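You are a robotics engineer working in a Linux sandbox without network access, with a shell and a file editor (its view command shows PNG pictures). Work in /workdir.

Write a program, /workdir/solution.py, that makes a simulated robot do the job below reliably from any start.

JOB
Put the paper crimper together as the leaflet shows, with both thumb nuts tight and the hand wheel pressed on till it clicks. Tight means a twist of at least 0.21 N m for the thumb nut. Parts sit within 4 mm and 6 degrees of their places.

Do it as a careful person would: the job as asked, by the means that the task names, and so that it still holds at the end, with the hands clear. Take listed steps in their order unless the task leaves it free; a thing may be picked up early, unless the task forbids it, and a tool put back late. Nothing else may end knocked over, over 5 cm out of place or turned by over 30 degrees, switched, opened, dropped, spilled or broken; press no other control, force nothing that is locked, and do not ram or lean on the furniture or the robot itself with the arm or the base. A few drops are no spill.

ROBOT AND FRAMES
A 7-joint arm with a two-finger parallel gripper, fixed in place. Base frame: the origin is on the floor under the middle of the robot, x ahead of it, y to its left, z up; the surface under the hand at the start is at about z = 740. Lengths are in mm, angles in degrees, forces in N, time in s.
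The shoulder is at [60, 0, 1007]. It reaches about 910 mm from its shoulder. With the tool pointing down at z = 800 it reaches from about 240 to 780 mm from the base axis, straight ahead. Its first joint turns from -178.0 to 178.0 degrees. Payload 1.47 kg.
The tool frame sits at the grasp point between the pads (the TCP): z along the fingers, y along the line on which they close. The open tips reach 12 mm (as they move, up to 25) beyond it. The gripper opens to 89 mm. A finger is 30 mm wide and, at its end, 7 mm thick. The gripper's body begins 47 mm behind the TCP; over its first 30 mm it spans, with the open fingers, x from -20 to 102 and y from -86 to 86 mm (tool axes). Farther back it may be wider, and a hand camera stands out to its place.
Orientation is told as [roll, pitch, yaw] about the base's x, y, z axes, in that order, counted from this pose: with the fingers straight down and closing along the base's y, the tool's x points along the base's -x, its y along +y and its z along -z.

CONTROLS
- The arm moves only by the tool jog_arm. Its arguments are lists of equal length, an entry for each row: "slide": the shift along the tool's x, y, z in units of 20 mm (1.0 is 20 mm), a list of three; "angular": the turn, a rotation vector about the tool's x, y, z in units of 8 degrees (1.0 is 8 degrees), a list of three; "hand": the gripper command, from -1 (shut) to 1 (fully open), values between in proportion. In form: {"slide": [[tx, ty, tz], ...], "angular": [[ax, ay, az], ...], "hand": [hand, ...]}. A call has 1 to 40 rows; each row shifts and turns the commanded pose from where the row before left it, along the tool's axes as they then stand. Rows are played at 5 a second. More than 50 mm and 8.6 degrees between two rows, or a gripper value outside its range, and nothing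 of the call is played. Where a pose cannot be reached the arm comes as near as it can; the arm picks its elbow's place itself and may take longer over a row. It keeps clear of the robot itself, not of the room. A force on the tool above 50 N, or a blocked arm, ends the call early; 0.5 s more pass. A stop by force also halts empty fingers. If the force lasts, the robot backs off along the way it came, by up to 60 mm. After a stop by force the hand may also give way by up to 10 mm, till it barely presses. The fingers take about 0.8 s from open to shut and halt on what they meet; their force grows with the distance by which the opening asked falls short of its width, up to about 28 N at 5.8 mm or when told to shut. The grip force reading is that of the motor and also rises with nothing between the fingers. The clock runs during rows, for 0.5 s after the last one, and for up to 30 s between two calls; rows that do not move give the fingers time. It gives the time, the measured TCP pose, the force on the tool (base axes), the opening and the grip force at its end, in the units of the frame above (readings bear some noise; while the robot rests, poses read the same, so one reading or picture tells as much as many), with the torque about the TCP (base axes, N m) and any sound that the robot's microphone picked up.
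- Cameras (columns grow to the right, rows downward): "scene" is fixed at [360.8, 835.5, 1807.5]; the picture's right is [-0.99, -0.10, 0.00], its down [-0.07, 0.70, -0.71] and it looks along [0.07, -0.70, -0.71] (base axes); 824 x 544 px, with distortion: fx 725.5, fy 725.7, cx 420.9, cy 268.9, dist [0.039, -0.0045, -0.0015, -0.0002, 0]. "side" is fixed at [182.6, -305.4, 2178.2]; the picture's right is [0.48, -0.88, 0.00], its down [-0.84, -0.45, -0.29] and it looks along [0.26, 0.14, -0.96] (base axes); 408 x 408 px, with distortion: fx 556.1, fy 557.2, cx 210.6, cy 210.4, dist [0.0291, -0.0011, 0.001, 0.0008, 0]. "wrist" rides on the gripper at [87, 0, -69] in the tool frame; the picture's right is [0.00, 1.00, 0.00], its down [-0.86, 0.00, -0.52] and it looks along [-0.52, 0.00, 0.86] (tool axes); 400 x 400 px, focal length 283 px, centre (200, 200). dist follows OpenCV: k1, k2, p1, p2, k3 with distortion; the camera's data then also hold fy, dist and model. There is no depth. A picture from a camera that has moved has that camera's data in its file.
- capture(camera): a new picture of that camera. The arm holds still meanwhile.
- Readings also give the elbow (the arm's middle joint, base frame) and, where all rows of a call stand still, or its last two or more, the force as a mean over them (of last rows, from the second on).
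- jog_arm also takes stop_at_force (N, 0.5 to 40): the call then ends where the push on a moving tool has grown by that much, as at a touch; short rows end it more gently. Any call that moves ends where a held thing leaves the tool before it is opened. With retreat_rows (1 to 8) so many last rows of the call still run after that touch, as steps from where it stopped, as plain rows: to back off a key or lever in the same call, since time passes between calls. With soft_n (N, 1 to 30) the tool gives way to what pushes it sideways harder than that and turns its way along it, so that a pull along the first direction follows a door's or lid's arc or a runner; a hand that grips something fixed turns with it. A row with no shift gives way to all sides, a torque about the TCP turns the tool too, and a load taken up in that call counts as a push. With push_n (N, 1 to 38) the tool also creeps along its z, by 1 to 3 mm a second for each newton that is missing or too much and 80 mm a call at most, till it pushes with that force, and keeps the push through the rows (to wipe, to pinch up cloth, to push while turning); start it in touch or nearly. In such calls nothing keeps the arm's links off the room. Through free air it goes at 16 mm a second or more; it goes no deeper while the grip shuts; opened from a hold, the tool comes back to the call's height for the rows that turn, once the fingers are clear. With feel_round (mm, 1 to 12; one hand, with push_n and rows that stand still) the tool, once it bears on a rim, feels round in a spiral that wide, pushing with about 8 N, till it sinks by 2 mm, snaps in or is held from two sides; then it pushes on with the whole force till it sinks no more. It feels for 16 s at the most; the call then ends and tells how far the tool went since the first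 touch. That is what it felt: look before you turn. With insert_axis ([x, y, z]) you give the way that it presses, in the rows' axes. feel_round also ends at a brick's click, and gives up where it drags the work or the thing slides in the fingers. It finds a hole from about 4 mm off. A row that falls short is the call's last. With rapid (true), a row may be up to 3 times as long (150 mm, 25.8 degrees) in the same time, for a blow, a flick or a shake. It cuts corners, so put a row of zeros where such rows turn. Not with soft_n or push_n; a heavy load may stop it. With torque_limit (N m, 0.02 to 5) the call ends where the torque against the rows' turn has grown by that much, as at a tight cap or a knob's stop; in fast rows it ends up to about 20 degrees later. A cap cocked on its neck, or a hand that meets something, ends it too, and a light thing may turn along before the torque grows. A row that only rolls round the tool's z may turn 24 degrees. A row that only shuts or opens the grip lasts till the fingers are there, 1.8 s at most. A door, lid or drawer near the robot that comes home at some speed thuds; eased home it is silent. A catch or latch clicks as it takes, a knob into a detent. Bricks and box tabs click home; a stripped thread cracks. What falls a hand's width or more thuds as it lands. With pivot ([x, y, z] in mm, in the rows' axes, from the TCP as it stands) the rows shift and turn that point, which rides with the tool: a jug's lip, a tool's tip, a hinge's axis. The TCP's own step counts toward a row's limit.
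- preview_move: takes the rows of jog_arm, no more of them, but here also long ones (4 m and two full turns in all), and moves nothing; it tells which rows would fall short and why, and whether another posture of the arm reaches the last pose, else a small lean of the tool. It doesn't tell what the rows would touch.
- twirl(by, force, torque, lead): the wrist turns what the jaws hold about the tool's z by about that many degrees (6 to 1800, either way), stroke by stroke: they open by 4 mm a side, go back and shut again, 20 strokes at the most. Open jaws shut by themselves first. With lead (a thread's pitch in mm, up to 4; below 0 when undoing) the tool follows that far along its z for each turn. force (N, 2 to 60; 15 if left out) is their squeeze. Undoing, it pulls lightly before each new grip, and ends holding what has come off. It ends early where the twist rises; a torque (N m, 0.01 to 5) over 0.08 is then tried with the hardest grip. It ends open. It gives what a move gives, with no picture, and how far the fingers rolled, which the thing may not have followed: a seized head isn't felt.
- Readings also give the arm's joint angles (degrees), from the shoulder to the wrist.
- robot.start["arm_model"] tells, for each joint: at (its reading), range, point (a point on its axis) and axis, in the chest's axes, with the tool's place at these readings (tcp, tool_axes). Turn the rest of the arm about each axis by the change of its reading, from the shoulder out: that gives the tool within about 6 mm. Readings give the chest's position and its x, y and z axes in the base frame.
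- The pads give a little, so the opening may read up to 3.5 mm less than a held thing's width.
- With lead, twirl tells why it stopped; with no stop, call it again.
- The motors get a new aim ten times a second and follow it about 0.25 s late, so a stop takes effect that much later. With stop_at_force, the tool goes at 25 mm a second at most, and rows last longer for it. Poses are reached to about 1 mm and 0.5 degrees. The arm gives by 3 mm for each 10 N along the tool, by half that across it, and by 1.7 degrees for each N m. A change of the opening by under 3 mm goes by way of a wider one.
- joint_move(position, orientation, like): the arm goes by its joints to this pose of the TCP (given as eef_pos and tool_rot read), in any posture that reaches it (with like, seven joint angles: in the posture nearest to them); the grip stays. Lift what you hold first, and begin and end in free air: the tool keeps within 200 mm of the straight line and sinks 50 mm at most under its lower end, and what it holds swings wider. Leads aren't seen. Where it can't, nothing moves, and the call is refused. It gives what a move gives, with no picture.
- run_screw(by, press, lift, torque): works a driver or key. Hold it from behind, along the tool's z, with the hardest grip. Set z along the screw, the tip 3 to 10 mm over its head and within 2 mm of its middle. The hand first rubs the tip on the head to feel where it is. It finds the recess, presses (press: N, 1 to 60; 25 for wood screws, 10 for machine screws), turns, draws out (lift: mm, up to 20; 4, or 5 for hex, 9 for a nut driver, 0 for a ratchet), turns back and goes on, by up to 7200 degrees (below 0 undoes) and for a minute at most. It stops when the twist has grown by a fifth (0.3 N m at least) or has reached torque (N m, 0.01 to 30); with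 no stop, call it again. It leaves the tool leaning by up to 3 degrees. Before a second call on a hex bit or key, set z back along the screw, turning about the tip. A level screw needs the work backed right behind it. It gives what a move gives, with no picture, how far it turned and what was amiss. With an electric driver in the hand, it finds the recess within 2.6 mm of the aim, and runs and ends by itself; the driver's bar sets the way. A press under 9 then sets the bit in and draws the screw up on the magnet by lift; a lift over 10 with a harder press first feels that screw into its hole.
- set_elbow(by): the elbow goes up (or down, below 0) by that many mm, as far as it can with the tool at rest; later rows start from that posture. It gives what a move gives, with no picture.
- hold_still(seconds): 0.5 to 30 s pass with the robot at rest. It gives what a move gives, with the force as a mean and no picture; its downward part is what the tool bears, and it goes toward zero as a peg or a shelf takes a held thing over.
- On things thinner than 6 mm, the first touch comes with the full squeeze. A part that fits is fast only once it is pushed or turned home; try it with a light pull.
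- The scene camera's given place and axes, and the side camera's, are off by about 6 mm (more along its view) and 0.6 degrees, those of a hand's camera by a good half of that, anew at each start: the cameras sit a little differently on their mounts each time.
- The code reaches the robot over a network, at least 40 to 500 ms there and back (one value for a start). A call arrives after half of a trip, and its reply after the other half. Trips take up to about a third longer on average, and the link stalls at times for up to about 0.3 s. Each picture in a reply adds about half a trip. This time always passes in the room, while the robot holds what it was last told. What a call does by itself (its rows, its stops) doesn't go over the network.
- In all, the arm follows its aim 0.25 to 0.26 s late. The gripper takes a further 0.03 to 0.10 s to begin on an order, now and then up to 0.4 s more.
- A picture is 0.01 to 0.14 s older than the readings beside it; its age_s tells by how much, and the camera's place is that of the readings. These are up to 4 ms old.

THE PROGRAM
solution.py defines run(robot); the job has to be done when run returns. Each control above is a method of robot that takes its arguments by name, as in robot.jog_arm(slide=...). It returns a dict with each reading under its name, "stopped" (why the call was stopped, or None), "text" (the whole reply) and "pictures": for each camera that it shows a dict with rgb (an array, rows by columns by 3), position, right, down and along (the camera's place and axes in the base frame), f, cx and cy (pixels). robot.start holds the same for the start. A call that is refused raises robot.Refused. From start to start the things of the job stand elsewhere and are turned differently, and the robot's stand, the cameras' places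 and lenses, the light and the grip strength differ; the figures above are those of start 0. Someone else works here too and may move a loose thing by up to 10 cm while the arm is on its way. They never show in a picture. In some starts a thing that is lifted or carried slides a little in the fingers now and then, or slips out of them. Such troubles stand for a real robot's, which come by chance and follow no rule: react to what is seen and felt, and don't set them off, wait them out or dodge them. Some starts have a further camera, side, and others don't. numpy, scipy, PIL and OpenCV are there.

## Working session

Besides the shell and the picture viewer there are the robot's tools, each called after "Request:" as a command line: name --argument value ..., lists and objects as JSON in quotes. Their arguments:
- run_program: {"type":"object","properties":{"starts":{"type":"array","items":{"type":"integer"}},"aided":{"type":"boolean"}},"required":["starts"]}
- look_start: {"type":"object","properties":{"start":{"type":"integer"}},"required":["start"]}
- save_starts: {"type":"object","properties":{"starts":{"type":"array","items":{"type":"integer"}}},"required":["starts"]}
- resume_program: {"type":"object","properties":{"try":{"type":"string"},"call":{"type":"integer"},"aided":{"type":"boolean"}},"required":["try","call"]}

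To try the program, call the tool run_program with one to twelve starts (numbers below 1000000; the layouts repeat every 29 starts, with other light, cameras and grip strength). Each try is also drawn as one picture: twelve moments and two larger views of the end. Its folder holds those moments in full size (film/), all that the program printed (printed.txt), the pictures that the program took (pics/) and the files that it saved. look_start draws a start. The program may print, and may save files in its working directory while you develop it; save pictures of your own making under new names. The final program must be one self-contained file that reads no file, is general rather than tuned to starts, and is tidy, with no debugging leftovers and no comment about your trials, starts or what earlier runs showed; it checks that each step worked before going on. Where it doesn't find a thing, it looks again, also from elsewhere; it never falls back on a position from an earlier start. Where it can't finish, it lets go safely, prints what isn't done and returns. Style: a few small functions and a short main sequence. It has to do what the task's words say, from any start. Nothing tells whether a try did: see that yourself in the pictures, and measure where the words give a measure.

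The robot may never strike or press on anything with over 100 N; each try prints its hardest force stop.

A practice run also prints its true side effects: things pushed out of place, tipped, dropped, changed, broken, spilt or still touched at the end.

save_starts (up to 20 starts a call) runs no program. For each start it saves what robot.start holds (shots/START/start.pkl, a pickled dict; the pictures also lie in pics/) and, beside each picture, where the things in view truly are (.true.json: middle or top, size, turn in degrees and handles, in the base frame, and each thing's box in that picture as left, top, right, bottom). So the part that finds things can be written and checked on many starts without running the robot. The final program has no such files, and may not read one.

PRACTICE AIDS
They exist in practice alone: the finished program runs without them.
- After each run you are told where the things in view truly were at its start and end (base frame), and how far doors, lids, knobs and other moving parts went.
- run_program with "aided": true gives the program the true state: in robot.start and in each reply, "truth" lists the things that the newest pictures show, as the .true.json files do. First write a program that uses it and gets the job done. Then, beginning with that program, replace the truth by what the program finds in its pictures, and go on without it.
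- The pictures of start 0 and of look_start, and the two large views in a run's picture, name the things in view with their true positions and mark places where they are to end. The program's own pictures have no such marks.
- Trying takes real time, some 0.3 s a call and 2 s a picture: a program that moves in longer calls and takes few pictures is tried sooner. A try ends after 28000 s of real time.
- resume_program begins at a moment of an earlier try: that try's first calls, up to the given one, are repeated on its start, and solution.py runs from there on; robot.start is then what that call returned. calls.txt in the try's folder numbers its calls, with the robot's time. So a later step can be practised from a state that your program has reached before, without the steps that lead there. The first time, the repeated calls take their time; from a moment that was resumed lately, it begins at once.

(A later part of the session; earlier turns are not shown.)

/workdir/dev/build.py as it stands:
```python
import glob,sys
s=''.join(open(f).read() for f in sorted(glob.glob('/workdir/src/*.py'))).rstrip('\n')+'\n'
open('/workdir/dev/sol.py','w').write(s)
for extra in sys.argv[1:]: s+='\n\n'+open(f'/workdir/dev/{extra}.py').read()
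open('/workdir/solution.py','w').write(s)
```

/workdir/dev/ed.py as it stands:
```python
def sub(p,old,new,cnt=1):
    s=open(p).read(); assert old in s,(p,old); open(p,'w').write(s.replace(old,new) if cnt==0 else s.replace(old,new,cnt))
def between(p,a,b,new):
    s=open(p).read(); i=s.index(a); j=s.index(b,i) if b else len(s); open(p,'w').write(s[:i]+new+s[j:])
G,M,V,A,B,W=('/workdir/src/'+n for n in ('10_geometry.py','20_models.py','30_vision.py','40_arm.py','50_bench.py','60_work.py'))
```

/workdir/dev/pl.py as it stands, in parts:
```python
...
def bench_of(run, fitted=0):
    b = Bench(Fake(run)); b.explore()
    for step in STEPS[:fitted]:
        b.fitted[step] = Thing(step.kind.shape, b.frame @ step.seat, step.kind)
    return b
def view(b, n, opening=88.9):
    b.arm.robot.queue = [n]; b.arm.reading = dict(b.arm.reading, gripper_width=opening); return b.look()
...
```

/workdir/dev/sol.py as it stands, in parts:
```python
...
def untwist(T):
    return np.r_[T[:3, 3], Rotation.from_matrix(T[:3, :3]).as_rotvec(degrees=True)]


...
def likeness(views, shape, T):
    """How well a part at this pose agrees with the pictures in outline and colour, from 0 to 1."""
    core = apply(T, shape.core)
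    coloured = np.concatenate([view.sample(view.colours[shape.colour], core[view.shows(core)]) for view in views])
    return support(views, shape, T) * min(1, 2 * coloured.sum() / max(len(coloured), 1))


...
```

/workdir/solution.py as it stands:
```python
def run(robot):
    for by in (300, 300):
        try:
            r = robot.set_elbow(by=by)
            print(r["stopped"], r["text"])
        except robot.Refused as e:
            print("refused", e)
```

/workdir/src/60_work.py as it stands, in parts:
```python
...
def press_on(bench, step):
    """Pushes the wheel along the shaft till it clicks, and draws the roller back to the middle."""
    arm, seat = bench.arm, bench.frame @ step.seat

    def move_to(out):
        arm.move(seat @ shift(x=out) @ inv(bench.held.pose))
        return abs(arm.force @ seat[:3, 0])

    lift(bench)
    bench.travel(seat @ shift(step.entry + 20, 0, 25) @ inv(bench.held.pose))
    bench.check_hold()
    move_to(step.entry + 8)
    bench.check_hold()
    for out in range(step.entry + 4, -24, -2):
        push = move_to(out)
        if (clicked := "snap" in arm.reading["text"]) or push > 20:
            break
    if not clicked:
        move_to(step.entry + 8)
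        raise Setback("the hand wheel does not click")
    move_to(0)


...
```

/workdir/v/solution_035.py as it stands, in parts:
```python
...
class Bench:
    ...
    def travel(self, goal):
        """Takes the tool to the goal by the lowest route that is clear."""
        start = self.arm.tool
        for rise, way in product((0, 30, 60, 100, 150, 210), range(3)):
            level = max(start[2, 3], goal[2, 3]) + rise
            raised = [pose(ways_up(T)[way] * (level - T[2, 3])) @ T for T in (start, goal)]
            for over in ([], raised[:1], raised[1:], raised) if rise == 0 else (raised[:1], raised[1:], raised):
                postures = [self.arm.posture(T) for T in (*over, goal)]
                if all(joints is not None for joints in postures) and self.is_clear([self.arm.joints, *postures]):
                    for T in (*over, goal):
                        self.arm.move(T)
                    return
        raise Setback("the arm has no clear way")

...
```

```bash
cd /workdir/dev && python - <<'E'
from ed import *
sub(B, "level = max(start[2, 3], goal[2, 3]) + rise", "level = max(T[2, 3] for T in (start, *detour, goal)) + rise")
E
python t61.py && cd .. && python dev/build.py && cp -r src v/src_039 && cp solution.py v/solution_039.py && diff v/solution_035.py solution.py; awk 'length>120' solution.py; python -m pyflakes solution.py 2>&1 | head -3
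```

```text
9 -113 -89:NONE(0.6s) -60:[995, 890](0.3s) -35:[890](0.0s) -20:[890](0.0s) 20:[890](0.0s) 35:[890](0.0s) 60:[955, 890](0.2s) 89:NONE(0.6s)
9 0 -89:NONE(0.7s) -60:[955, 890](0.3s) -35:[890](0.0s) -20:[890](0.0s) 20:[890](0.0s) 35:[890](0.0s) 60:[955, 890](0.3s) 89:NONE(0.7s)
9 100 -89:NONE(0.6s) -60:[925, 890](0.1s) -35:[890](0.0s) -20:[890](0.0s) 20:[890](0.0s) 35:[890](0.0s) 60:[955, 890](0.2s) 89:NONE(0.6s)
10 -113 -89:NONE(1.0s) -60:[1045, 890](0.3s) -35:[895, 890](0.0s) -20:[890](0.0s) 20:[890](0.0s) 35:[925, 890](0.1s) 60:[1045, 890](0.3s) 89:NONE(0.7s)
10 0 -89:NONE(0.8s) -60:[955, 890](0.2s) -35:[895, 890](0.0s) -20:[890](0.0s) 20:[890](0.0s) 35:[895, 890](0.0s) 60:[995, 890](0.2s) 89:NONE(0.7s)
10 100 -89:[1066, 1066, 890](0.4s) -60:[1045, 890](0.3s) -35:[895, 890](0.1s) -20:[890](0.0s) 20:[890](0.0s) 35:[895, 890](0.1s) 60:[1045, 890](0.3s) 89:NONE(0.8s)
814a815,821
>     def raise_elbow(self):
>         """Twirling may leave the elbow swung out to the side."""
>         if abs(self.joints[2]) > 35:
>             with suppress(self.robot.Refused):
>                 self.reading = self.robot.set_elbow(by=300)
>                 self.aim = self.tool
> 
832a840,842
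> PARKED = looking_down(500, 0)
> 
> 
844a855,863
> def routes(start, goal):
>     """Lists of poses that lead to the goal, the lowest first."""
>     yield [goal]
>     for detour, rise, way in product(([], [PARKED]), (0, 30, 60, 100, 150, 210), range(3)):
>         level = max(T[2, 3] for T in (start, *detour, goal)) + rise
>         first, last = (pose(ways_up(T)[way] * (level - T[2, 3])) @ T for T in (start, goal))
>         yield from ([first, *detour, goal], [*detour, last, goal], [first, *detour, last, goal])
> 
> 
908,917c927,932
<         start = self.arm.tool
<         for rise, way in product((0, 30, 60, 100, 150, 210), range(3)):
<             level = max(start[2, 3], goal[2, 3]) + rise
<             raised = [pose(ways_up(T)[way] * (level - T[2, 3])) @ T for T in (start, goal)]
<             for over in ([], raised[:1], raised[1:], raised) if rise == 0 else (raised[:1], raised[1:], raised):
<                 postures = [self.arm.posture(T) for T in (*over, goal)]
<                 if all(joints is not None for joints in postures) and self.is_clear([self.arm.joints, *postures]):
<                     for T in (*over, goal):
<                         self.arm.move(T)
<                     return
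---
>         for route in routes(self.arm.tool, goal) if self.arm.posture(goal) is not None else ():
>             postures = [self.arm.posture(T) for T in route]
>             if all(joints is not None for joints in postures) and self.is_clear([self.arm.joints, *postures]):
>                 for T in route:
>                     self.arm.move(T)
>                 return
1230a1246
>     arm.raise_elbow()
1497c1513
<         bench.travel(looking_down(500, 0))
---
>         bench.travel(PARKED)
python3.13: No module named pyflakes
```

```bash
cd /workdir && cp v/src_035/50_bench.py src/50_bench.py && sed -i 's/bench.travel(PARKED)/bench.travel(looking_down(500, 0))/' src/60_work.py && python dev/build.py && rm -r v/src_039 && cp -r src v/src_039 && cp solution.py v/solution_039.py && diff v/solution_035.py solution.py; python -c "import solution"
```

```text
814a815,821
>     def raise_elbow(self):
>         """Twirling may leave the elbow swung out to the side."""
>         if abs(self.joints[2]) > 35:
>             with suppress(self.robot.Refused):
>                 self.reading = self.robot.set_elbow(by=300)
>                 self.aim = self.tool
> 
1230a1238
>     arm.raise_elbow()
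```

Request:
run_program --starts '[716,724,725,726,727,728,729,730,731,732,733,745]'

```text
start 716: the program ran to its end; ended at 992 s after 468 calls; force stops 0; side effects: none; picture: runs/039_start716/film.png
truly, at the start (base frame, mm): bearing block middle [691.0, -248.0, 754.0], turned 74.0 degrees; bearing block middle [719.0, 203.0, 754.0], turned -97.0 degrees; bearing block middle [663.0, -163.0, 754.0], turned 117.0 degrees; bearing block middle [717.0, -146.0, 754.0], turned -177.0 degrees; drive roller middle [504.0, 64.0, 761.0], turned -147.0 degrees; top roller middle [552.0, 107.0, 761.0], turned -147.0 degrees; paper guide middle [733.0, -19.0, 748.0], turned 104.0 degrees; paper guide middle [431.0, -305.0, 748.0], turned -9.0 degrees; bridge plate middle [379.0, -111.0, 750.0], turned 36.0 degrees; thumb nut middle [556.0, -258.0, 747.0], turned 88.0 degrees; thumb nut middle [504.0, -237.0, 747.0], turned 161.0 degrees; hand wheel middle [736.0, -300.0, 758.0], turned 69.0 degrees
truly, at the end (base frame, mm): bearing block middle [618.0, -109.0, 772.0], turned 90.0 degrees; bearing block middle [618.0, -9.0, 800.0], turned -90.0 degrees; bearing block middle [618.0, -110.0, 800.0], turned 90.0 degrees; bearing block middle [618.0, -9.0, 772.0], turned -90.0 degrees; drive roller middle [618.0, -71.0, 780.0], turned 180.0 degrees; top roller middle [618.0, -59.0, 808.0], turned 180.0 degrees; paper guide middle [575.0, -60.0, 792.0], turned 90.0 degrees; paper guide middle [661.0, -59.0, 792.0], turned -90.0 degrees; bridge plate middle [618.0, -60.0, 825.0], turned -90.0 degrees; thumb nut middle [639.0, -110.0, 842.0], turned 35.0 degrees; thumb nut middle [597.0, -10.0, 842.0], turned 126.0 degrees; hand wheel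 middle [618.0, -141.0, 780.0], turned 0.0 degrees; roller rest middle [524.0, 89.0, 751.0], turned -57.0 degrees; black straw middle [473.0, 313.0, 745.0], turned -91.0 degrees
The paper crimper is put together.

start 724: the program ran to its end; ended at 967 s after 447 calls; force stops 0; side effects: none; picture: runs/039_start724/film.png
truly, at the start (base frame, mm): bearing block middle [463.0, -90.0, 754.0], turned -84.0 degrees; bearing block middle [678.0, -7.0, 754.0], turned -174.0 degrees; bearing block middle [731.0, -261.0, 754.0], turned -141.0 degrees; bearing block middle [362.0, -58.0, 754.0], turned 148.0 degrees; drive roller middle [540.0, 86.0, 761.0], turned 178.0 degrees; top roller middle [604.0, 94.0, 761.0], turned 178.0 degrees; paper guide middle [461.0, -13.0, 748.0], turned 157.0 degrees; paper guide middle [405.0, -293.0, 748.0], turned 71.0 degrees; bridge plate middle [422.0, -176.0, 750.0], turned 21.0 degrees; thumb nut middle [790.0, -441.0, 747.0], turned 110.0 degrees; thumb nut middle [716.0, -114.0, 747.0], turned -1.0 degrees; hand wheel middle [595.0, -243.0, 758.0], turned 105.0 degrees
truly, at the end (base frame, mm): bearing block middle [618.0, -160.0, 772.0], turned -90.0 degrees; bearing block middle [618.0, -59.0, 800.0], turned -90.0 degrees; bearing block middle [618.0, -161.0, 800.0], turned -90.0 degrees; bearing block middle [618.0, -59.0, 772.0], turned 90.0 degrees; drive roller middle [618.0, -122.0, 780.0], turned -180.0 degrees; top roller middle [617.0, -109.0, 808.0], turned -180.0 degrees; paper guide middle [575.0, -110.0, 792.0], turned 90.0 degrees; paper guide middle [661.0, -110.0, 792.0], turned 90.0 degrees; bridge plate middle [617.0, -110.0, 825.0], turned 90.0 degrees; thumb nut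 middle [639.0, -160.0, 842.0], turned 105.0 degrees; thumb nut middle [597.0, -60.0, 842.0], turned -134.0 degrees; hand wheel middle [618.0, -192.0, 780.0], turned 179.0 degrees; roller rest middle [571.0, 95.0, 751.0], turned -92.0 degrees; black straw middle [473.0, 263.0, 745.0], turned -91.0 degrees; black straw middle [520.0, 271.0, 745.0], turned -88.0 degrees; blue straw middle [567.0, 265.0, 745.0], turned -91.0 degrees
The paper crimper is put together.

start 725: the program ran to its end; ended at 1059 s after 473 calls; force stops 0; side effects: none; picture: runs/039_start725/film.png
truly, at the start (base frame, mm): bearing block middle [684.0, 116.0, 754.0], turned 135.0 degrees; bearing block middle [655.0, -195.0, 754.0], turned 73.0 degrees; bearing block middle [768.0, 174.0, 754.0], turned 125.0 degrees; bearing block middle [458.0, 101.0, 754.0], turned 76.0 degrees; drive roller middle [544.0, 105.0, 761.0], turned 173.0 degrees; top roller middle [609.0, 108.0, 761.0], turned 173.0 degrees; paper guide middle [354.0, -126.0, 748.0], turned -98.0 degrees; paper guide middle [420.0, -8.0, 748.0], turned -5.0 degrees; bridge plate middle [417.0, -362.0, 750.0], turned -2.0 degrees; thumb nut middle [684.0, -300.0, 747.0], turned -6.0 degrees; thumb nut middle [730.0, -190.0, 747.0], turned 57.0 degrees; hand wheel middle [699.0, -356.0, 758.0], turned 81.0 degrees
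truly, at the end (base frame, mm): bearing block middle [617.0, -110.0, 800.0], turned -90.0 degrees; bearing block middle [618.0, -110.0, 772.0], turned 90.0 degrees; bearing block middle [617.0, -9.0, 800.0], turned 90.0 degrees; bearing block middle [618.0, -9.0, 772.0], turned 90.0 degrees; drive roller middle [618.0, -71.0, 780.0], turned 180.0 degrees; top roller middle [618.0, -60.0, 808.0], turned 0.0 degrees; paper guide middle [661.0, -60.0, 792.0], turned -90.0 degrees; paper guide middle [575.0, -60.0, 792.0], turned -90.0 degrees; bridge plate middle [617.0, -60.0, 825.0], turned -90.0 degrees; thumb nut middle [597.0, -10.0, 842.0], turned 45.0 degrees; thumb nut middle [639.0, -110.0, 842.0], turned 167.0 degrees; hand wheel middle [618.0, -142.0, 780.0], turned 177.0 degrees; roller rest middle [577.0, 117.0, 751.0], turned -105.0 degrees; black straw middle [473.0, 313.0, 745.0], turned -91.0 degrees
The paper crimper is put together.

start 726: the program ran to its end; ended at 1075 s after 536 calls; force stops 0; side effects: none; picture: runs/039_start726/film.png
truly, at the start (base frame, mm): bearing block middle [420.0, -201.0, 754.0], turned -27.0 degrees; bearing block middle [689.0, 95.0, 754.0], turned -153.0 degrees; bearing block middle [373.0, 28.0, 754.0], turned -107.0 degrees; bearing block middle [737.0, -11.0, 754.0], turned 163.0 degrees; drive roller middle [491.0, 100.0, 761.0], turned -178.0 degrees; top roller middle [554.0, 112.0, 761.0], turned -178.0 degrees; paper guide middle [324.0, -222.0, 748.0], turned -94.0 degrees; paper guide middle [461.0, -23.0, 748.0], turned 32.0 degrees; bridge plate middle [598.0, -229.0, 750.0], turned 131.0 degrees; thumb nut middle [697.0, -198.0, 747.0], turned -98.0 degrees;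 thumb nut middle [717.0, -357.0, 747.0], turned -156.0 degrees; hand wheel middle [799.0, -330.0, 758.0], turned 66.0 degrees
truly, at the end (base frame, mm): bearing block middle [618.0, -111.0, 772.0], turned -90.0 degrees; bearing block middle [618.0, -9.0, 800.0], turned -90.0 degrees; bearing block middle [618.0, -9.0, 772.0], turned -90.0 degrees; bearing block middle [618.0, -110.0, 800.0], turned 90.0 degrees; drive roller middle [618.0, -72.0, 780.0], turned 180.0 degrees; top roller middle [617.0, -59.0, 808.0], turned -180.0 degrees; paper guide middle [662.0, -60.0, 792.0], turned -90.0 degrees; paper guide middle [575.0, -60.0, 792.0], turned 90.0 degrees; bridge plate middle [618.0, -60.0, 825.0], turned -90.0 degrees; thumb nut middle [597.0, -10.0, 842.0], turned -139.0 degrees; thumb nut middle [639.0, -110.0, 842.0], turned -160.0 degrees; hand wheel middle [618.0, -142.0, 780.0], turned 179.0 degrees; roller rest middle [522.0, 111.0, 751.0], turned -88.0 degrees; black straw middle [473.0, 313.0, 745.0], turned -91.0 degrees
The paper crimper is put together.

start 727: the program ran to its end; ended at 865 s after 408 calls; force stops 0; side effects: none; picture: runs/039_start727/film.png
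truly, at the start (base frame, mm): bearing block middle [682.0, 144.0, 754.0], turned -101.0 degrees; bearing block middle [564.0, -215.0, 754.0], turned 117.0 degrees; bearing block middle [625.0, 197.0, 754.0], turned -84.0 degrees; bearing block middle [712.0, 73.0, 754.0], turned -177.0 degrees; drive roller middle [504.0, 141.0, 761.0], turned 176.0 degrees; top roller middle [568.0, 147.0, 761.0], turned 176.0 degrees; paper guide middle [689.0, -429.0, 748.0], turned 82.0 degrees; paper guide middle [475.0, -299.0, 748.0], turned -48.0 degrees; bridge plate middle [419.0, -88.0, 750.0], turned -90.0 degrees; thumb nut middle [725.0, -30.0, 747.0], turned -18.0 degrees; thumb nut middle [698.0, -256.0, 747.0], turned -101.0 degrees; hand wheel middle [679.0, -196.0, 758.0], turned 58.0 degrees; black straw middle [473.0, 313.0, 745.0], turned -91.0 degrees; black straw middle [520.0, 321.0, 745.0], turned -88.0 degrees; blue straw middle [567.0, 315.0, 745.0], turned -91.0 degrees; roller rest middle [536.0, 149.0, 751.0], turned -94.0 degrees
truly, at the end (base frame, mm): bearing block middle [618.0, -9.0, 800.0], turned -90.0 degrees; bearing block middle [619.0, -9.0, 772.0], turned 90.0 degrees; bearing block middle [618.0, -110.0, 772.0], turned -90.0 degrees; bearing block middle [618.0, -110.0, 800.0], turned -90.0 degrees; drive roller middle [618.0, -72.0, 780.0], turned 180.0 degrees; top roller middle [618.0, -61.0, 808.0], turned 0.0 degrees; paper guide middle [576.0, -60.0, 792.0], turned 90.0 degrees; paper guide middle [661.0, -60.0, 792.0], turned -90.0 degrees; bridge plate middle [618.0, -61.0, 825.0], turned 90.0 degrees; thumb nut middle [597.0, -10.0, 842.0], turned -96.0 degrees; thumb nut middle [639.0, -110.0, 842.0], turned -103.0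 degrees; hand wheel middle [618.0, -142.0, 780.0], turned 1.0 degrees; roller rest middle [536.0, 149.0, 751.0], turned -94.0 degrees; black straw middle [473.0, 313.0, 745.0], turned -91.0 degrees
The paper crimper is put together.

start 728: the program ran to its end; ended at 1264 s after 554 calls; force stops 0; side effects: none; picture: runs/039_start728/film.png
truly, at the start (base frame, mm): bearing block middle [496.0, 74.0, 754.0], turned 129.0 degrees; bearing block middle [700.0, -42.0, 754.0], turned 101.0 degrees; bearing block middle [733.0, -115.0, 754.0], turned 9.0 degrees; bearing block middle [731.0, 143.0, 754.0], turned -51.0 degrees; drive roller middle [553.0, 35.0, 761.0], turned -180.0 degrees; top roller middle [617.0, 45.0, 761.0], turned -180.0 degrees; paper guide middle [646.0, -378.0, 748.0], turned -92.0 degrees; paper guide middle [468.0, -478.0, 748.0], turned 97.0 degrees; bridge plate middle [468.0, -139.0, 750.0], turned -5.0 degrees; thumb nut middle [682.0, -279.0, 747.0], turned -13.0 degrees; thumb nut middle [640.0, -57.0, 747.0], turned -139.0 degrees; hand wheel middle [581.0, -304.0, 758.0], turned 70.0 degrees
truly, at the end (base frame, mm): bearing block middle [618.0, -109.0, 772.0], turned 90.0 degrees; bearing block middle [617.0, -211.0, 772.0], turned 90.0 degrees; bearing block middle [617.0, -109.0, 800.0], turned 90.0 degrees; bearing block middle [617.0, -211.0, 800.0], turned 90.0 degrees; drive roller middle [617.0, -172.0, 780.0], turned 180.0 degrees; top roller middle [617.0, -161.0, 808.0], turned 0.0 degrees; paper guide middle [575.0, -161.0, 792.0], turned -90.0 degrees; paper guide middle [662.0, -160.0, 792.0], turned 90.0 degrees; bridge plate middle [618.0, -159.0, 825.0], turned 90.0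 degrees; thumb nut middle [639.0, -210.0, 842.0], turned -133.0 degrees; thumb nut middle [597.0, -110.0, 842.0], turned 109.0 degrees; hand wheel middle [617.0, -243.0, 780.0], turned 170.0 degrees; roller rest middle [584.0, 45.0, 751.0], turned -90.0 degrees; black straw middle [473.0, 213.0, 745.0], turned -91.0 degrees; black straw middle [520.0, 221.0, 745.0], turned -88.0 degrees; blue straw middle [567.0, 215.0, 745.0], turned -91.0 degrees
The paper crimper is put together.

start 729: the program ran to its end; ended at 776 s after 349 calls; force stops 0; side effects: none; picture: runs/039_start729/film.png
truly, at the start (base frame, mm): bearing block middle [745.0, 21.0, 754.0], turned -9.0 degrees; bearing block middle [377.0, 132.0, 754.0], turned -37.0 degrees; bearing block middle [664.0, 215.0, 754.0], turned 107.0 degrees; bearing block middle [442.0, 100.0, 754.0], turned 89.0 degrees; drive roller middle [525.0, 113.0, 761.0], turned 177.0 degrees; top roller middle [589.0, 120.0, 761.0], turned 177.0 degrees; paper guide middle [722.0, -402.0, 748.0], turned 35.0 degrees; paper guide middle [728.0, -182.0, 748.0], turned -161.0 degrees; bridge plate middle [513.0, -123.0, 750.0], turned 147.0 degrees; thumb nut middle [726.0, 84.0, 747.0], turned 128.0 degrees; thumb nut middle [403.0, -153.0, 747.0], turned 16.0 degrees; hand wheel middle [613.0, -225.0, 758.0], turned 70.0 degrees; roller rest middle [557.0, 122.0, 751.0], turned -93.0 degrees; black straw middle [473.0, 313.0, 745.0], turned -91.0 degrees
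truly, at the end (base frame, mm): bearing block middle [618.0, -109.0, 800.0], turned -90.0 degrees; bearing block middle [618.0, -9.0, 772.0], turned -90.0 degrees; bearing block middle [618.0, -9.0, 800.0], turned 90.0 degrees; bearing block middle [618.0, -110.0, 772.0], turned 90.0 degrees; drive roller middle [619.0, -71.0, 780.0], turned -180.0 degrees; top roller middle [618.0, -60.0, 808.0], turned 0.0 degrees; paper guide middle [575.0, -61.0, 792.0], turned 90.0 degrees; paper guide middle [661.0, -60.0, 792.0], turned 90.0 degrees; bridge plate middle [618.0, -60.0, 825.0], turned 90.0 degrees; thumb nut middle [639.0, -110.0, 842.0], turned 42.0 degrees; thumb nut middle [597.0, -10.0, 842.0], turned 156.0 degrees; hand wheel middle [619.0, -142.0, 780.0], turned 179.0 degrees; roller rest middle [557.0, 122.0, 751.0], turned -93.0 degrees; black straw middle [473.0, 313.0, 745.0], turned -91.0 degrees
The paper crimper is put together.

start 730: the program ran to its end; ended at 1011 s after 372 calls; force stops 0; side effects: none; picture: runs/039_start730/film.png
truly, at the start (base frame, mm): bearing block middle [368.0, -69.0, 754.0], turned 18.0 degrees; bearing block middle [718.0, -188.0, 754.0], turned -96.0 degrees; bearing block middle [464.0, -74.0, 754.0], turned 46.0 degrees; bearing block middle [692.0, 28.0, 754.0], turned 41.0 degrees; drive roller middle [539.0, 96.0, 761.0], turned 178.0 degrees; top roller middle [603.0, 103.0, 761.0], turned 178.0 degrees; paper guide middle [574.0, -391.0, 748.0], turned 88.0 degrees; paper guide middle [785.0, -327.0, 748.0], turned 85.0 degrees; bridge plate middle [463.0, -301.0, 750.0], turned -67.0 degrees; thumb nut middle [737.0, -117.0, 747.0], turned 39.0 degrees; thumb nut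 middle [659.0, -230.0, 747.0], turned 67.0 degrees; hand wheel middle [746.0, -244.0, 758.0], turned 52.0 degrees; black straw middle [473.0, 263.0, 745.0], turned -91.0 degrees; roller rest middle [570.0, 104.0, 751.0], turned -92.0 degrees; black straw middle [520.0, 271.0, 745.0], turned -88.0 degrees; blue straw middle [567.0, 265.0, 745.0], turned -91.0 degrees
truly, at the end (base frame, mm): bearing block middle [618.0, -59.0, 772.0], turned 90.0 degrees; bearing block middle [619.0, -160.0, 800.0], turned -90.0 degrees; bearing block middle [618.0, -161.0, 772.0], turned 90.0 degrees; bearing block middle [618.0, -59.0, 800.0], turned 90.0 degrees; drive roller middle [618.0, -122.0, 780.0], turned 180.0 degrees; top roller middle [618.0, -110.0, 808.0], turned 0.0 degrees; paper guide middle [662.0, -110.0, 792.0], turned 90.0 degrees; paper guide middle [576.0, -110.0, 792.0], turned 90.0 degrees; bridge plate middle [618.0, -110.0, 825.0], turned -90.0 degrees; thumb nut middle [639.0, -160.0, 842.0], turned -12.0 degrees; thumb nut middle [597.0, -60.0, 842.0], turned 71.0 degrees; hand wheel middle [618.0, -193.0, 780.0], turned 2.0 degrees; roller rest middle [571.0, 104.0, 751.0], turned -92.0 degrees; black straw middle [473.0, 263.0, 745.0], turned -91.0 degrees; black straw middle [520.0, 271.0, 745.0], turned -88.0 degrees; blue straw middle [567.0, 265.0, 745.0], turned -91.0 degrees
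The paper crimper is put together.

start 731: the program ran to its end; ended at 939 s after 409 calls; force stops 0; side effects: none; picture: runs/039_start731/film.png
truly, at the start (base frame, mm): bearing block middle [739.0, -71.0, 754.0], turned 10.0 degrees; bearing block middle [477.0, -11.0, 754.0], turned 1.0 degrees; bearing block middle [600.0, -36.0, 754.0], turned 144.0 degrees; bearing block middle [671.0, 0.0, 754.0], turned -67.0 degrees; drive roller middle [529.0, 57.0, 761.0], turned 179.0 degrees; top roller middle [593.0, 65.0, 761.0], turned 179.0 degrees; paper guide middle [716.0, -260.0, 748.0], turned -21.0 degrees; paper guide middle [633.0, -359.0, 748.0], turned 173.0 degrees; bridge plate middle [424.0, -224.0, 750.0], turned 125.0 degrees; thumb nut middle [506.0, -386.0, 747.0], turned -148.0 degrees; thumb nut middle [422.0, -396.0, 747.0], turned -99.0 degrees; hand wheel middle [754.0, -420.0, 758.0], turned 100.0 degrees; black straw middle [473.0, 213.0, 745.0], turned -91.0 degrees; black straw middle [520.0, 221.0, 745.0], turned -88.0 degrees; roller rest middle [560.0, 66.0, 751.0], turned -91.0 degrees; blue straw middle [567.0, 215.0, 745.0], turned -91.0 degrees
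truly, at the end (base frame, mm): bearing block middle [619.0, -210.0, 800.0], turned 90.0 degrees; bearing block middle [618.0, -109.0, 772.0], turned 90.0 degrees; bearing block middle [618.0, -211.0, 772.0], turned -90.0 degrees; bearing block middle [619.0, -109.0, 800.0], turned -90.0 degrees; drive roller middle [618.0, -172.0, 780.0], turned 180.0 degrees; top roller middle [619.0, -160.0, 808.0], turned 0.0 degrees; paper guide middle [576.0, -160.0, 792.0], turned 90.0 degrees; paper guide middle [661.0, -160.0, 792.0], turned 90.0 degrees; bridge plate middle [618.0, -160.0, 825.0], turned 90.0 degrees; thumb nut middle [639.0, -210.0, 842.0], turned -161.0 degrees; thumb nut middle [597.0, -110.0, 842.0], turned -133.0 degrees; hand wheel middle [618.0, -242.0, 780.0], turned 179.0 degrees; roller rest middle [561.0, 66.0, 751.0], turned -91.0 degrees; black straw middle [473.0, 213.0, 745.0], turned -91.0 degrees; black straw middle [520.0, 221.0, 745.0], turned -88.0 degrees; blue straw middle [567.0, 215.0, 745.0], turned -91.0 degrees
The paper crimper is put together.

start 732: the program ran to its end; ended at 816 s after 379 calls; force stops 0; side effects: none; picture: runs/039_start732/film.png
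truly, at the start (base frame, mm): bearing block middle [724.0, -22.0, 754.0], turned 57.0 degrees; bearing block middle [465.0, -93.0, 754.0], turned 94.0 degrees; bearing block middle [646.0, -33.0, 754.0], turned 81.0 degrees; bearing block middle [733.0, 79.0, 754.0], turned -84.0 degrees; drive roller middle [492.0, 37.0, 761.0], turned -174.0 degrees; top roller middle [554.0, 54.0, 761.0], turned -174.0 degrees; paper guide middle [613.0, -320.0, 748.0], turned 39.0 degrees; paper guide middle [437.0, -349.0, 748.0], turned -30.0 degrees; bridge plate middle [409.0, -239.0, 750.0], turned -144.0 degrees; thumb nut middle [721.0, -212.0, 747.0], turned 121.0 degrees; thumb nut middle [621.0, -519.0, 747.0], turned 3.0 degrees; hand wheel middle [610.0, -443.0, 758.0], turned 89.0 degrees; roller rest middle [522.0, 50.0, 751.0], turned -84.0 degrees
truly, at the end (base frame, mm): bearing block middle [618.0, -109.0, 800.0], turned -90.0 degrees; bearing block middle [618.0, -109.0, 772.0], turned 90.0 degrees; bearing block middle [618.0, -210.0, 772.0], turned 89.0 degrees; bearing block middle [618.0, -210.0, 800.0], turned -90.0 degrees; drive roller middle [618.0, -170.0, 780.0], turned -180.0 degrees; top roller middle [618.0, -160.0, 808.0], turned -180.0 degrees; paper guide middle [576.0, -160.0, 792.0], turned 90.0 degrees; paper guide middle [661.0, -159.0, 792.0], turned -90.0 degrees; bridge plate middle [618.0, -159.0, 825.0], turned 90.0 degrees; thumb nut middle [597.0, -110.0, 842.0], turned 138.0 degrees; thumb nut middle [639.0, -210.0, 842.0], turned -8.0 degrees; hand wheel middle [618.0, -241.0, 780.0], turned 20.0 degrees; roller rest middle [522.0, 50.0, 751.0], turned -84.0 degrees; black straw middle [473.0, 213.0, 745.0], turned -91.0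 degrees; black straw middle [520.0, 221.0, 745.0], turned -88.0 degrees; blue straw middle [567.0, 215.0, 745.0], turned -91.0 degrees
The paper crimper is put together.

start 733: the program ran to its end; ended at 1020 s after 452 calls; force stops 0; side effects: none; picture: runs/039_start733/film.png
truly, at the start (base frame, mm): bearing block middle [426.0, -159.0, 754.0], turned 164.0 degrees; bearing block middle [673.0, -304.0, 754.0], turned 77.0 degrees; bearing block middle [752.0, 132.0, 754.0], turned -110.0 degrees; bearing block middle [677.0, 92.0, 754.0], turned -153.0 degrees; drive roller middle [473.0, 14.0, 761.0], turned 173.0 degrees; top roller middle [538.0, 16.0, 761.0], turned 173.0 degrees; paper guide middle [564.0, -385.0, 748.0], turned 102.0 degrees; paper guide middle [632.0, -503.0, 748.0], turned -146.0 degrees; bridge plate middle [431.0, -430.0, 750.0], turned -75.0 degrees; thumb nut middle [616.0, -26.0, 747.0], turned -35.0 degrees; thumb nut middle [473.0, -327.0, 747.0], turned -41.0 degrees; hand wheel middle [790.0, -415.0, 758.0], turned 96.0 degrees; black straw middle [473.0, 213.0, 745.0], turned -91.0 degrees; wooden bead middle [470.0, 318.0, 747.0], turned 0.0 degrees; black straw middle [520.0, 221.0, 745.0], turned -88.0 degrees; wooden bead middle [470.0, 366.0, 747.0], turned 0.0 degrees
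truly, at the end (base frame, mm): bearing block middle [618.0, -109.0, 772.0], turned 90.0 degrees; bearing block middle [618.0, -109.0, 800.0], turned 90.0 degrees; bearing block middle [618.0, -210.0, 800.0], turned 90.0 degrees; bearing block middle [618.0, -210.0, 772.0], turned -90.0 degrees; drive roller middle [618.0, -171.0, 780.0], turned 180.0 degrees; top roller middle [618.0, -161.0, 808.0], turned 0.0 degrees; paper guide middle [662.0, -160.0, 792.0], turned 90.0 degrees; paper guide middle [575.0, -160.0, 792.0], turned -90.0 degrees; bridge plate middle [618.0, -161.0, 825.0], turned 90.0 degrees; thumb nut middle [639.0, -210.0, 842.0], turned 76.0 degrees; thumb nut middle [597.0, -110.0, 842.0], turned -75.0 degrees; hand wheel middle [618.0, -241.0, 780.0], turned 178.0 degrees; roller rest middle [505.0, 20.0, 751.0], turned -97.0 degrees; black straw middle [473.0, 213.0, 745.0], turned -91.0 degrees; black straw middle [520.0, 221.0, 745.0], turned -88.0 degrees; blue straw middle [567.0, 215.0, 745.0], turned -91.0 degrees
The paper crimper is put together.

start 745: the program ran to its end; ended at 833 s after 372 calls; force stops 0; side effects: none; picture: runs/039_start745/film.png
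truly, at the start (base frame, mm): bearing block middle [691.0, -248.0, 754.0], turned 74.0 degrees; bearing block middle [719.0, 203.0, 754.0], turned -97.0 degrees; bearing block middle [663.0, -163.0, 754.0], turned 117.0 degrees; bearing block middle [717.0, -146.0, 754.0], turned -177.0 degrees; drive roller middle [504.0, 64.0, 761.0], turned -147.0 degrees; top roller middle [552.0, 107.0, 761.0], turned -147.0 degrees; paper guide middle [733.0, -19.0, 748.0], turned 104.0 degrees; paper guide middle [431.0, -305.0, 748.0], turned -9.0 degrees; bridge plate middle [379.0, -111.0, 750.0], turned 36.0 degrees; thumb nut middle [556.0, -258.0, 747.0], turned 88.0 degrees; thumb nut middle [504.0, -237.0, 747.0], turned 161.0 degrees; hand wheel middle [736.0, -300.0, 758.0], turned 69.0 degrees; roller rest middle [524.0, 89.0, 751.0], turned -57.0 degrees
truly, at the end (base frame, mm): bearing block middle [618.0, -110.0, 772.0], turned 90.0 degrees; bearing block middle [617.0, -9.0, 800.0], turned -90.0 degrees; bearing block middle [617.0, -110.0, 800.0], turned 90.0 degrees; bearing block middle [618.0, -9.0, 772.0], turned -90.0 degrees; drive roller middle [618.0, -71.0, 780.0], turned -180.0 degrees; top roller middle [617.0, -61.0, 808.0], turned 0.0 degrees; paper guide middle [575.0, -60.0, 792.0], turned 90.0 degrees; paper guide middle [661.0, -59.0, 792.0], turned -90.0 degrees; bridge plate middle [617.0, -60.0, 825.0], turned 90.0 degrees; thumb nut middle [639.0, -110.0, 842.0], turned 73.0 degrees; thumb nut middle [597.0, -10.0, 842.0], turned 132.0 degrees; hand wheel middle [619.0, -142.0, 780.0], turned 179.0 degrees; roller rest middle [524.0, 89.0, 751.0], turned -57.0 degrees; black straw middle [473.0, 313.0, 745.0], turned -91.0 degrees
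The paper crimper is put together.
```

```bash
cd /workdir/dev && cat > t62.py <<'E'
from pl import *
ims=[]
for run in ('039_start728','039_start732','039_start729'):
    b = bench_of(run, 11)
    Q = sorted(int(re.findall(r'(\d+)_wrist.png', f)[0]) for f in glob.glob(f'/workdir/runs/{run}/pics/*_wrist.png'))
    views = [view(b, n, 45) for n in Q[-2:]]
    step = STEPS[-1]; seat = b.frame @ step.seat
    T = fit(views, WHEEL.shape, seat, IN_SEAT)
    print(run, Q[-2:], 'offset from seat', untwist(inv(seat) @ T), 'likeness', round(likeness(views, WHEEL.shape, T), 2))
    ims.append(cv2.resize(views[1].rgb[60:330, 65:335, ::-1].astype('uint8'), (450, 450)))
cv2.imwrite('../v/a.png', np.hstack(ims))
E
python t62.py; cd ..; grep -c set_elbow runs/039_*/calls.txt
```

```text
039_start728 [607, 609] offset from seat [ 2.63 -0.7   1.52 -0.65  0.67 -0.03] likeness 0.83
039_start732 [421, 423] offset from seat [ 0.98  0.43  1.11  0.43  0.56 -0.16] likeness 0.76
039_start729 [389, 391] offset from seat [ 1.83  0.75  1.36 -0.48  0.51  0.17] likeness 0.82
runs/039_start716/calls.txt:0
runs/039_start724/calls.txt:0
runs/039_start725/calls.txt:0
runs/039_start726/calls.txt:0
runs/039_start727/calls.txt:0
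runs/039_start728/calls.txt:1
runs/039_start729/calls.txt:0
runs/039_start730/calls.txt:0
runs/039_start731/calls.txt:0
runs/039_start732/calls.txt:0
runs/039_start733/calls.txt:0
runs/039_start745/calls.txt:0
```

View /workdir/v/a.png

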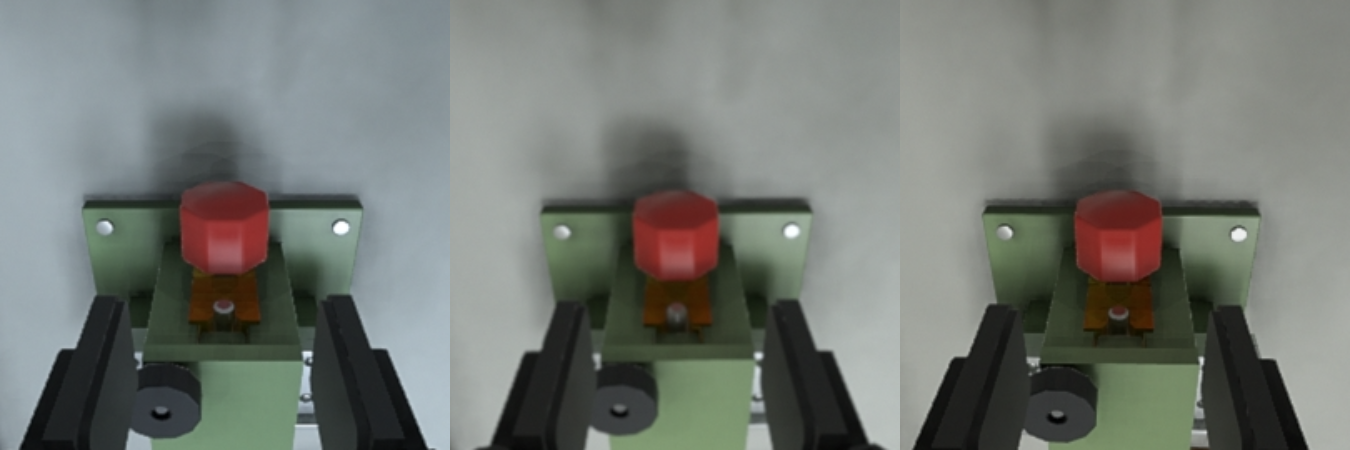

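View /workdir/runs/039_start728/film.png

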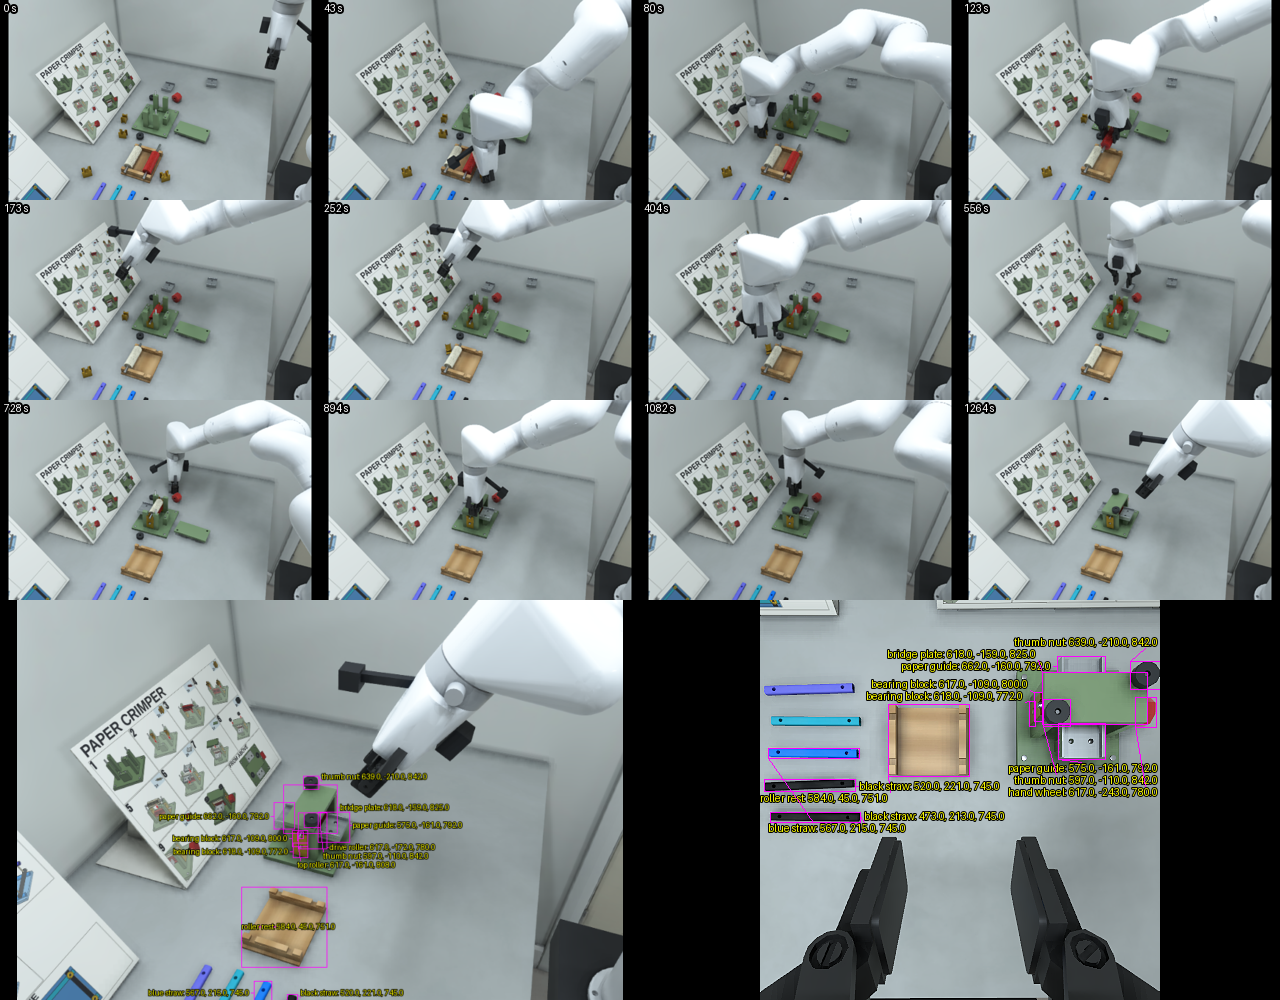

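```bash
cd /workdir && sed -i 's/^    move_to(0)$/    move_to(-1)     # the pads have given a little under the push/' src/60_work.py && python dev/build.py && cp -r src v/src_040 && cp solution.py v/solution_040.py && diff v/solution_039.py solution.py; python -c "import solution"
```

```text
1392c1392
<     move_to(0)
---
>     move_to(-1)     # the pads have given a little under the push
```

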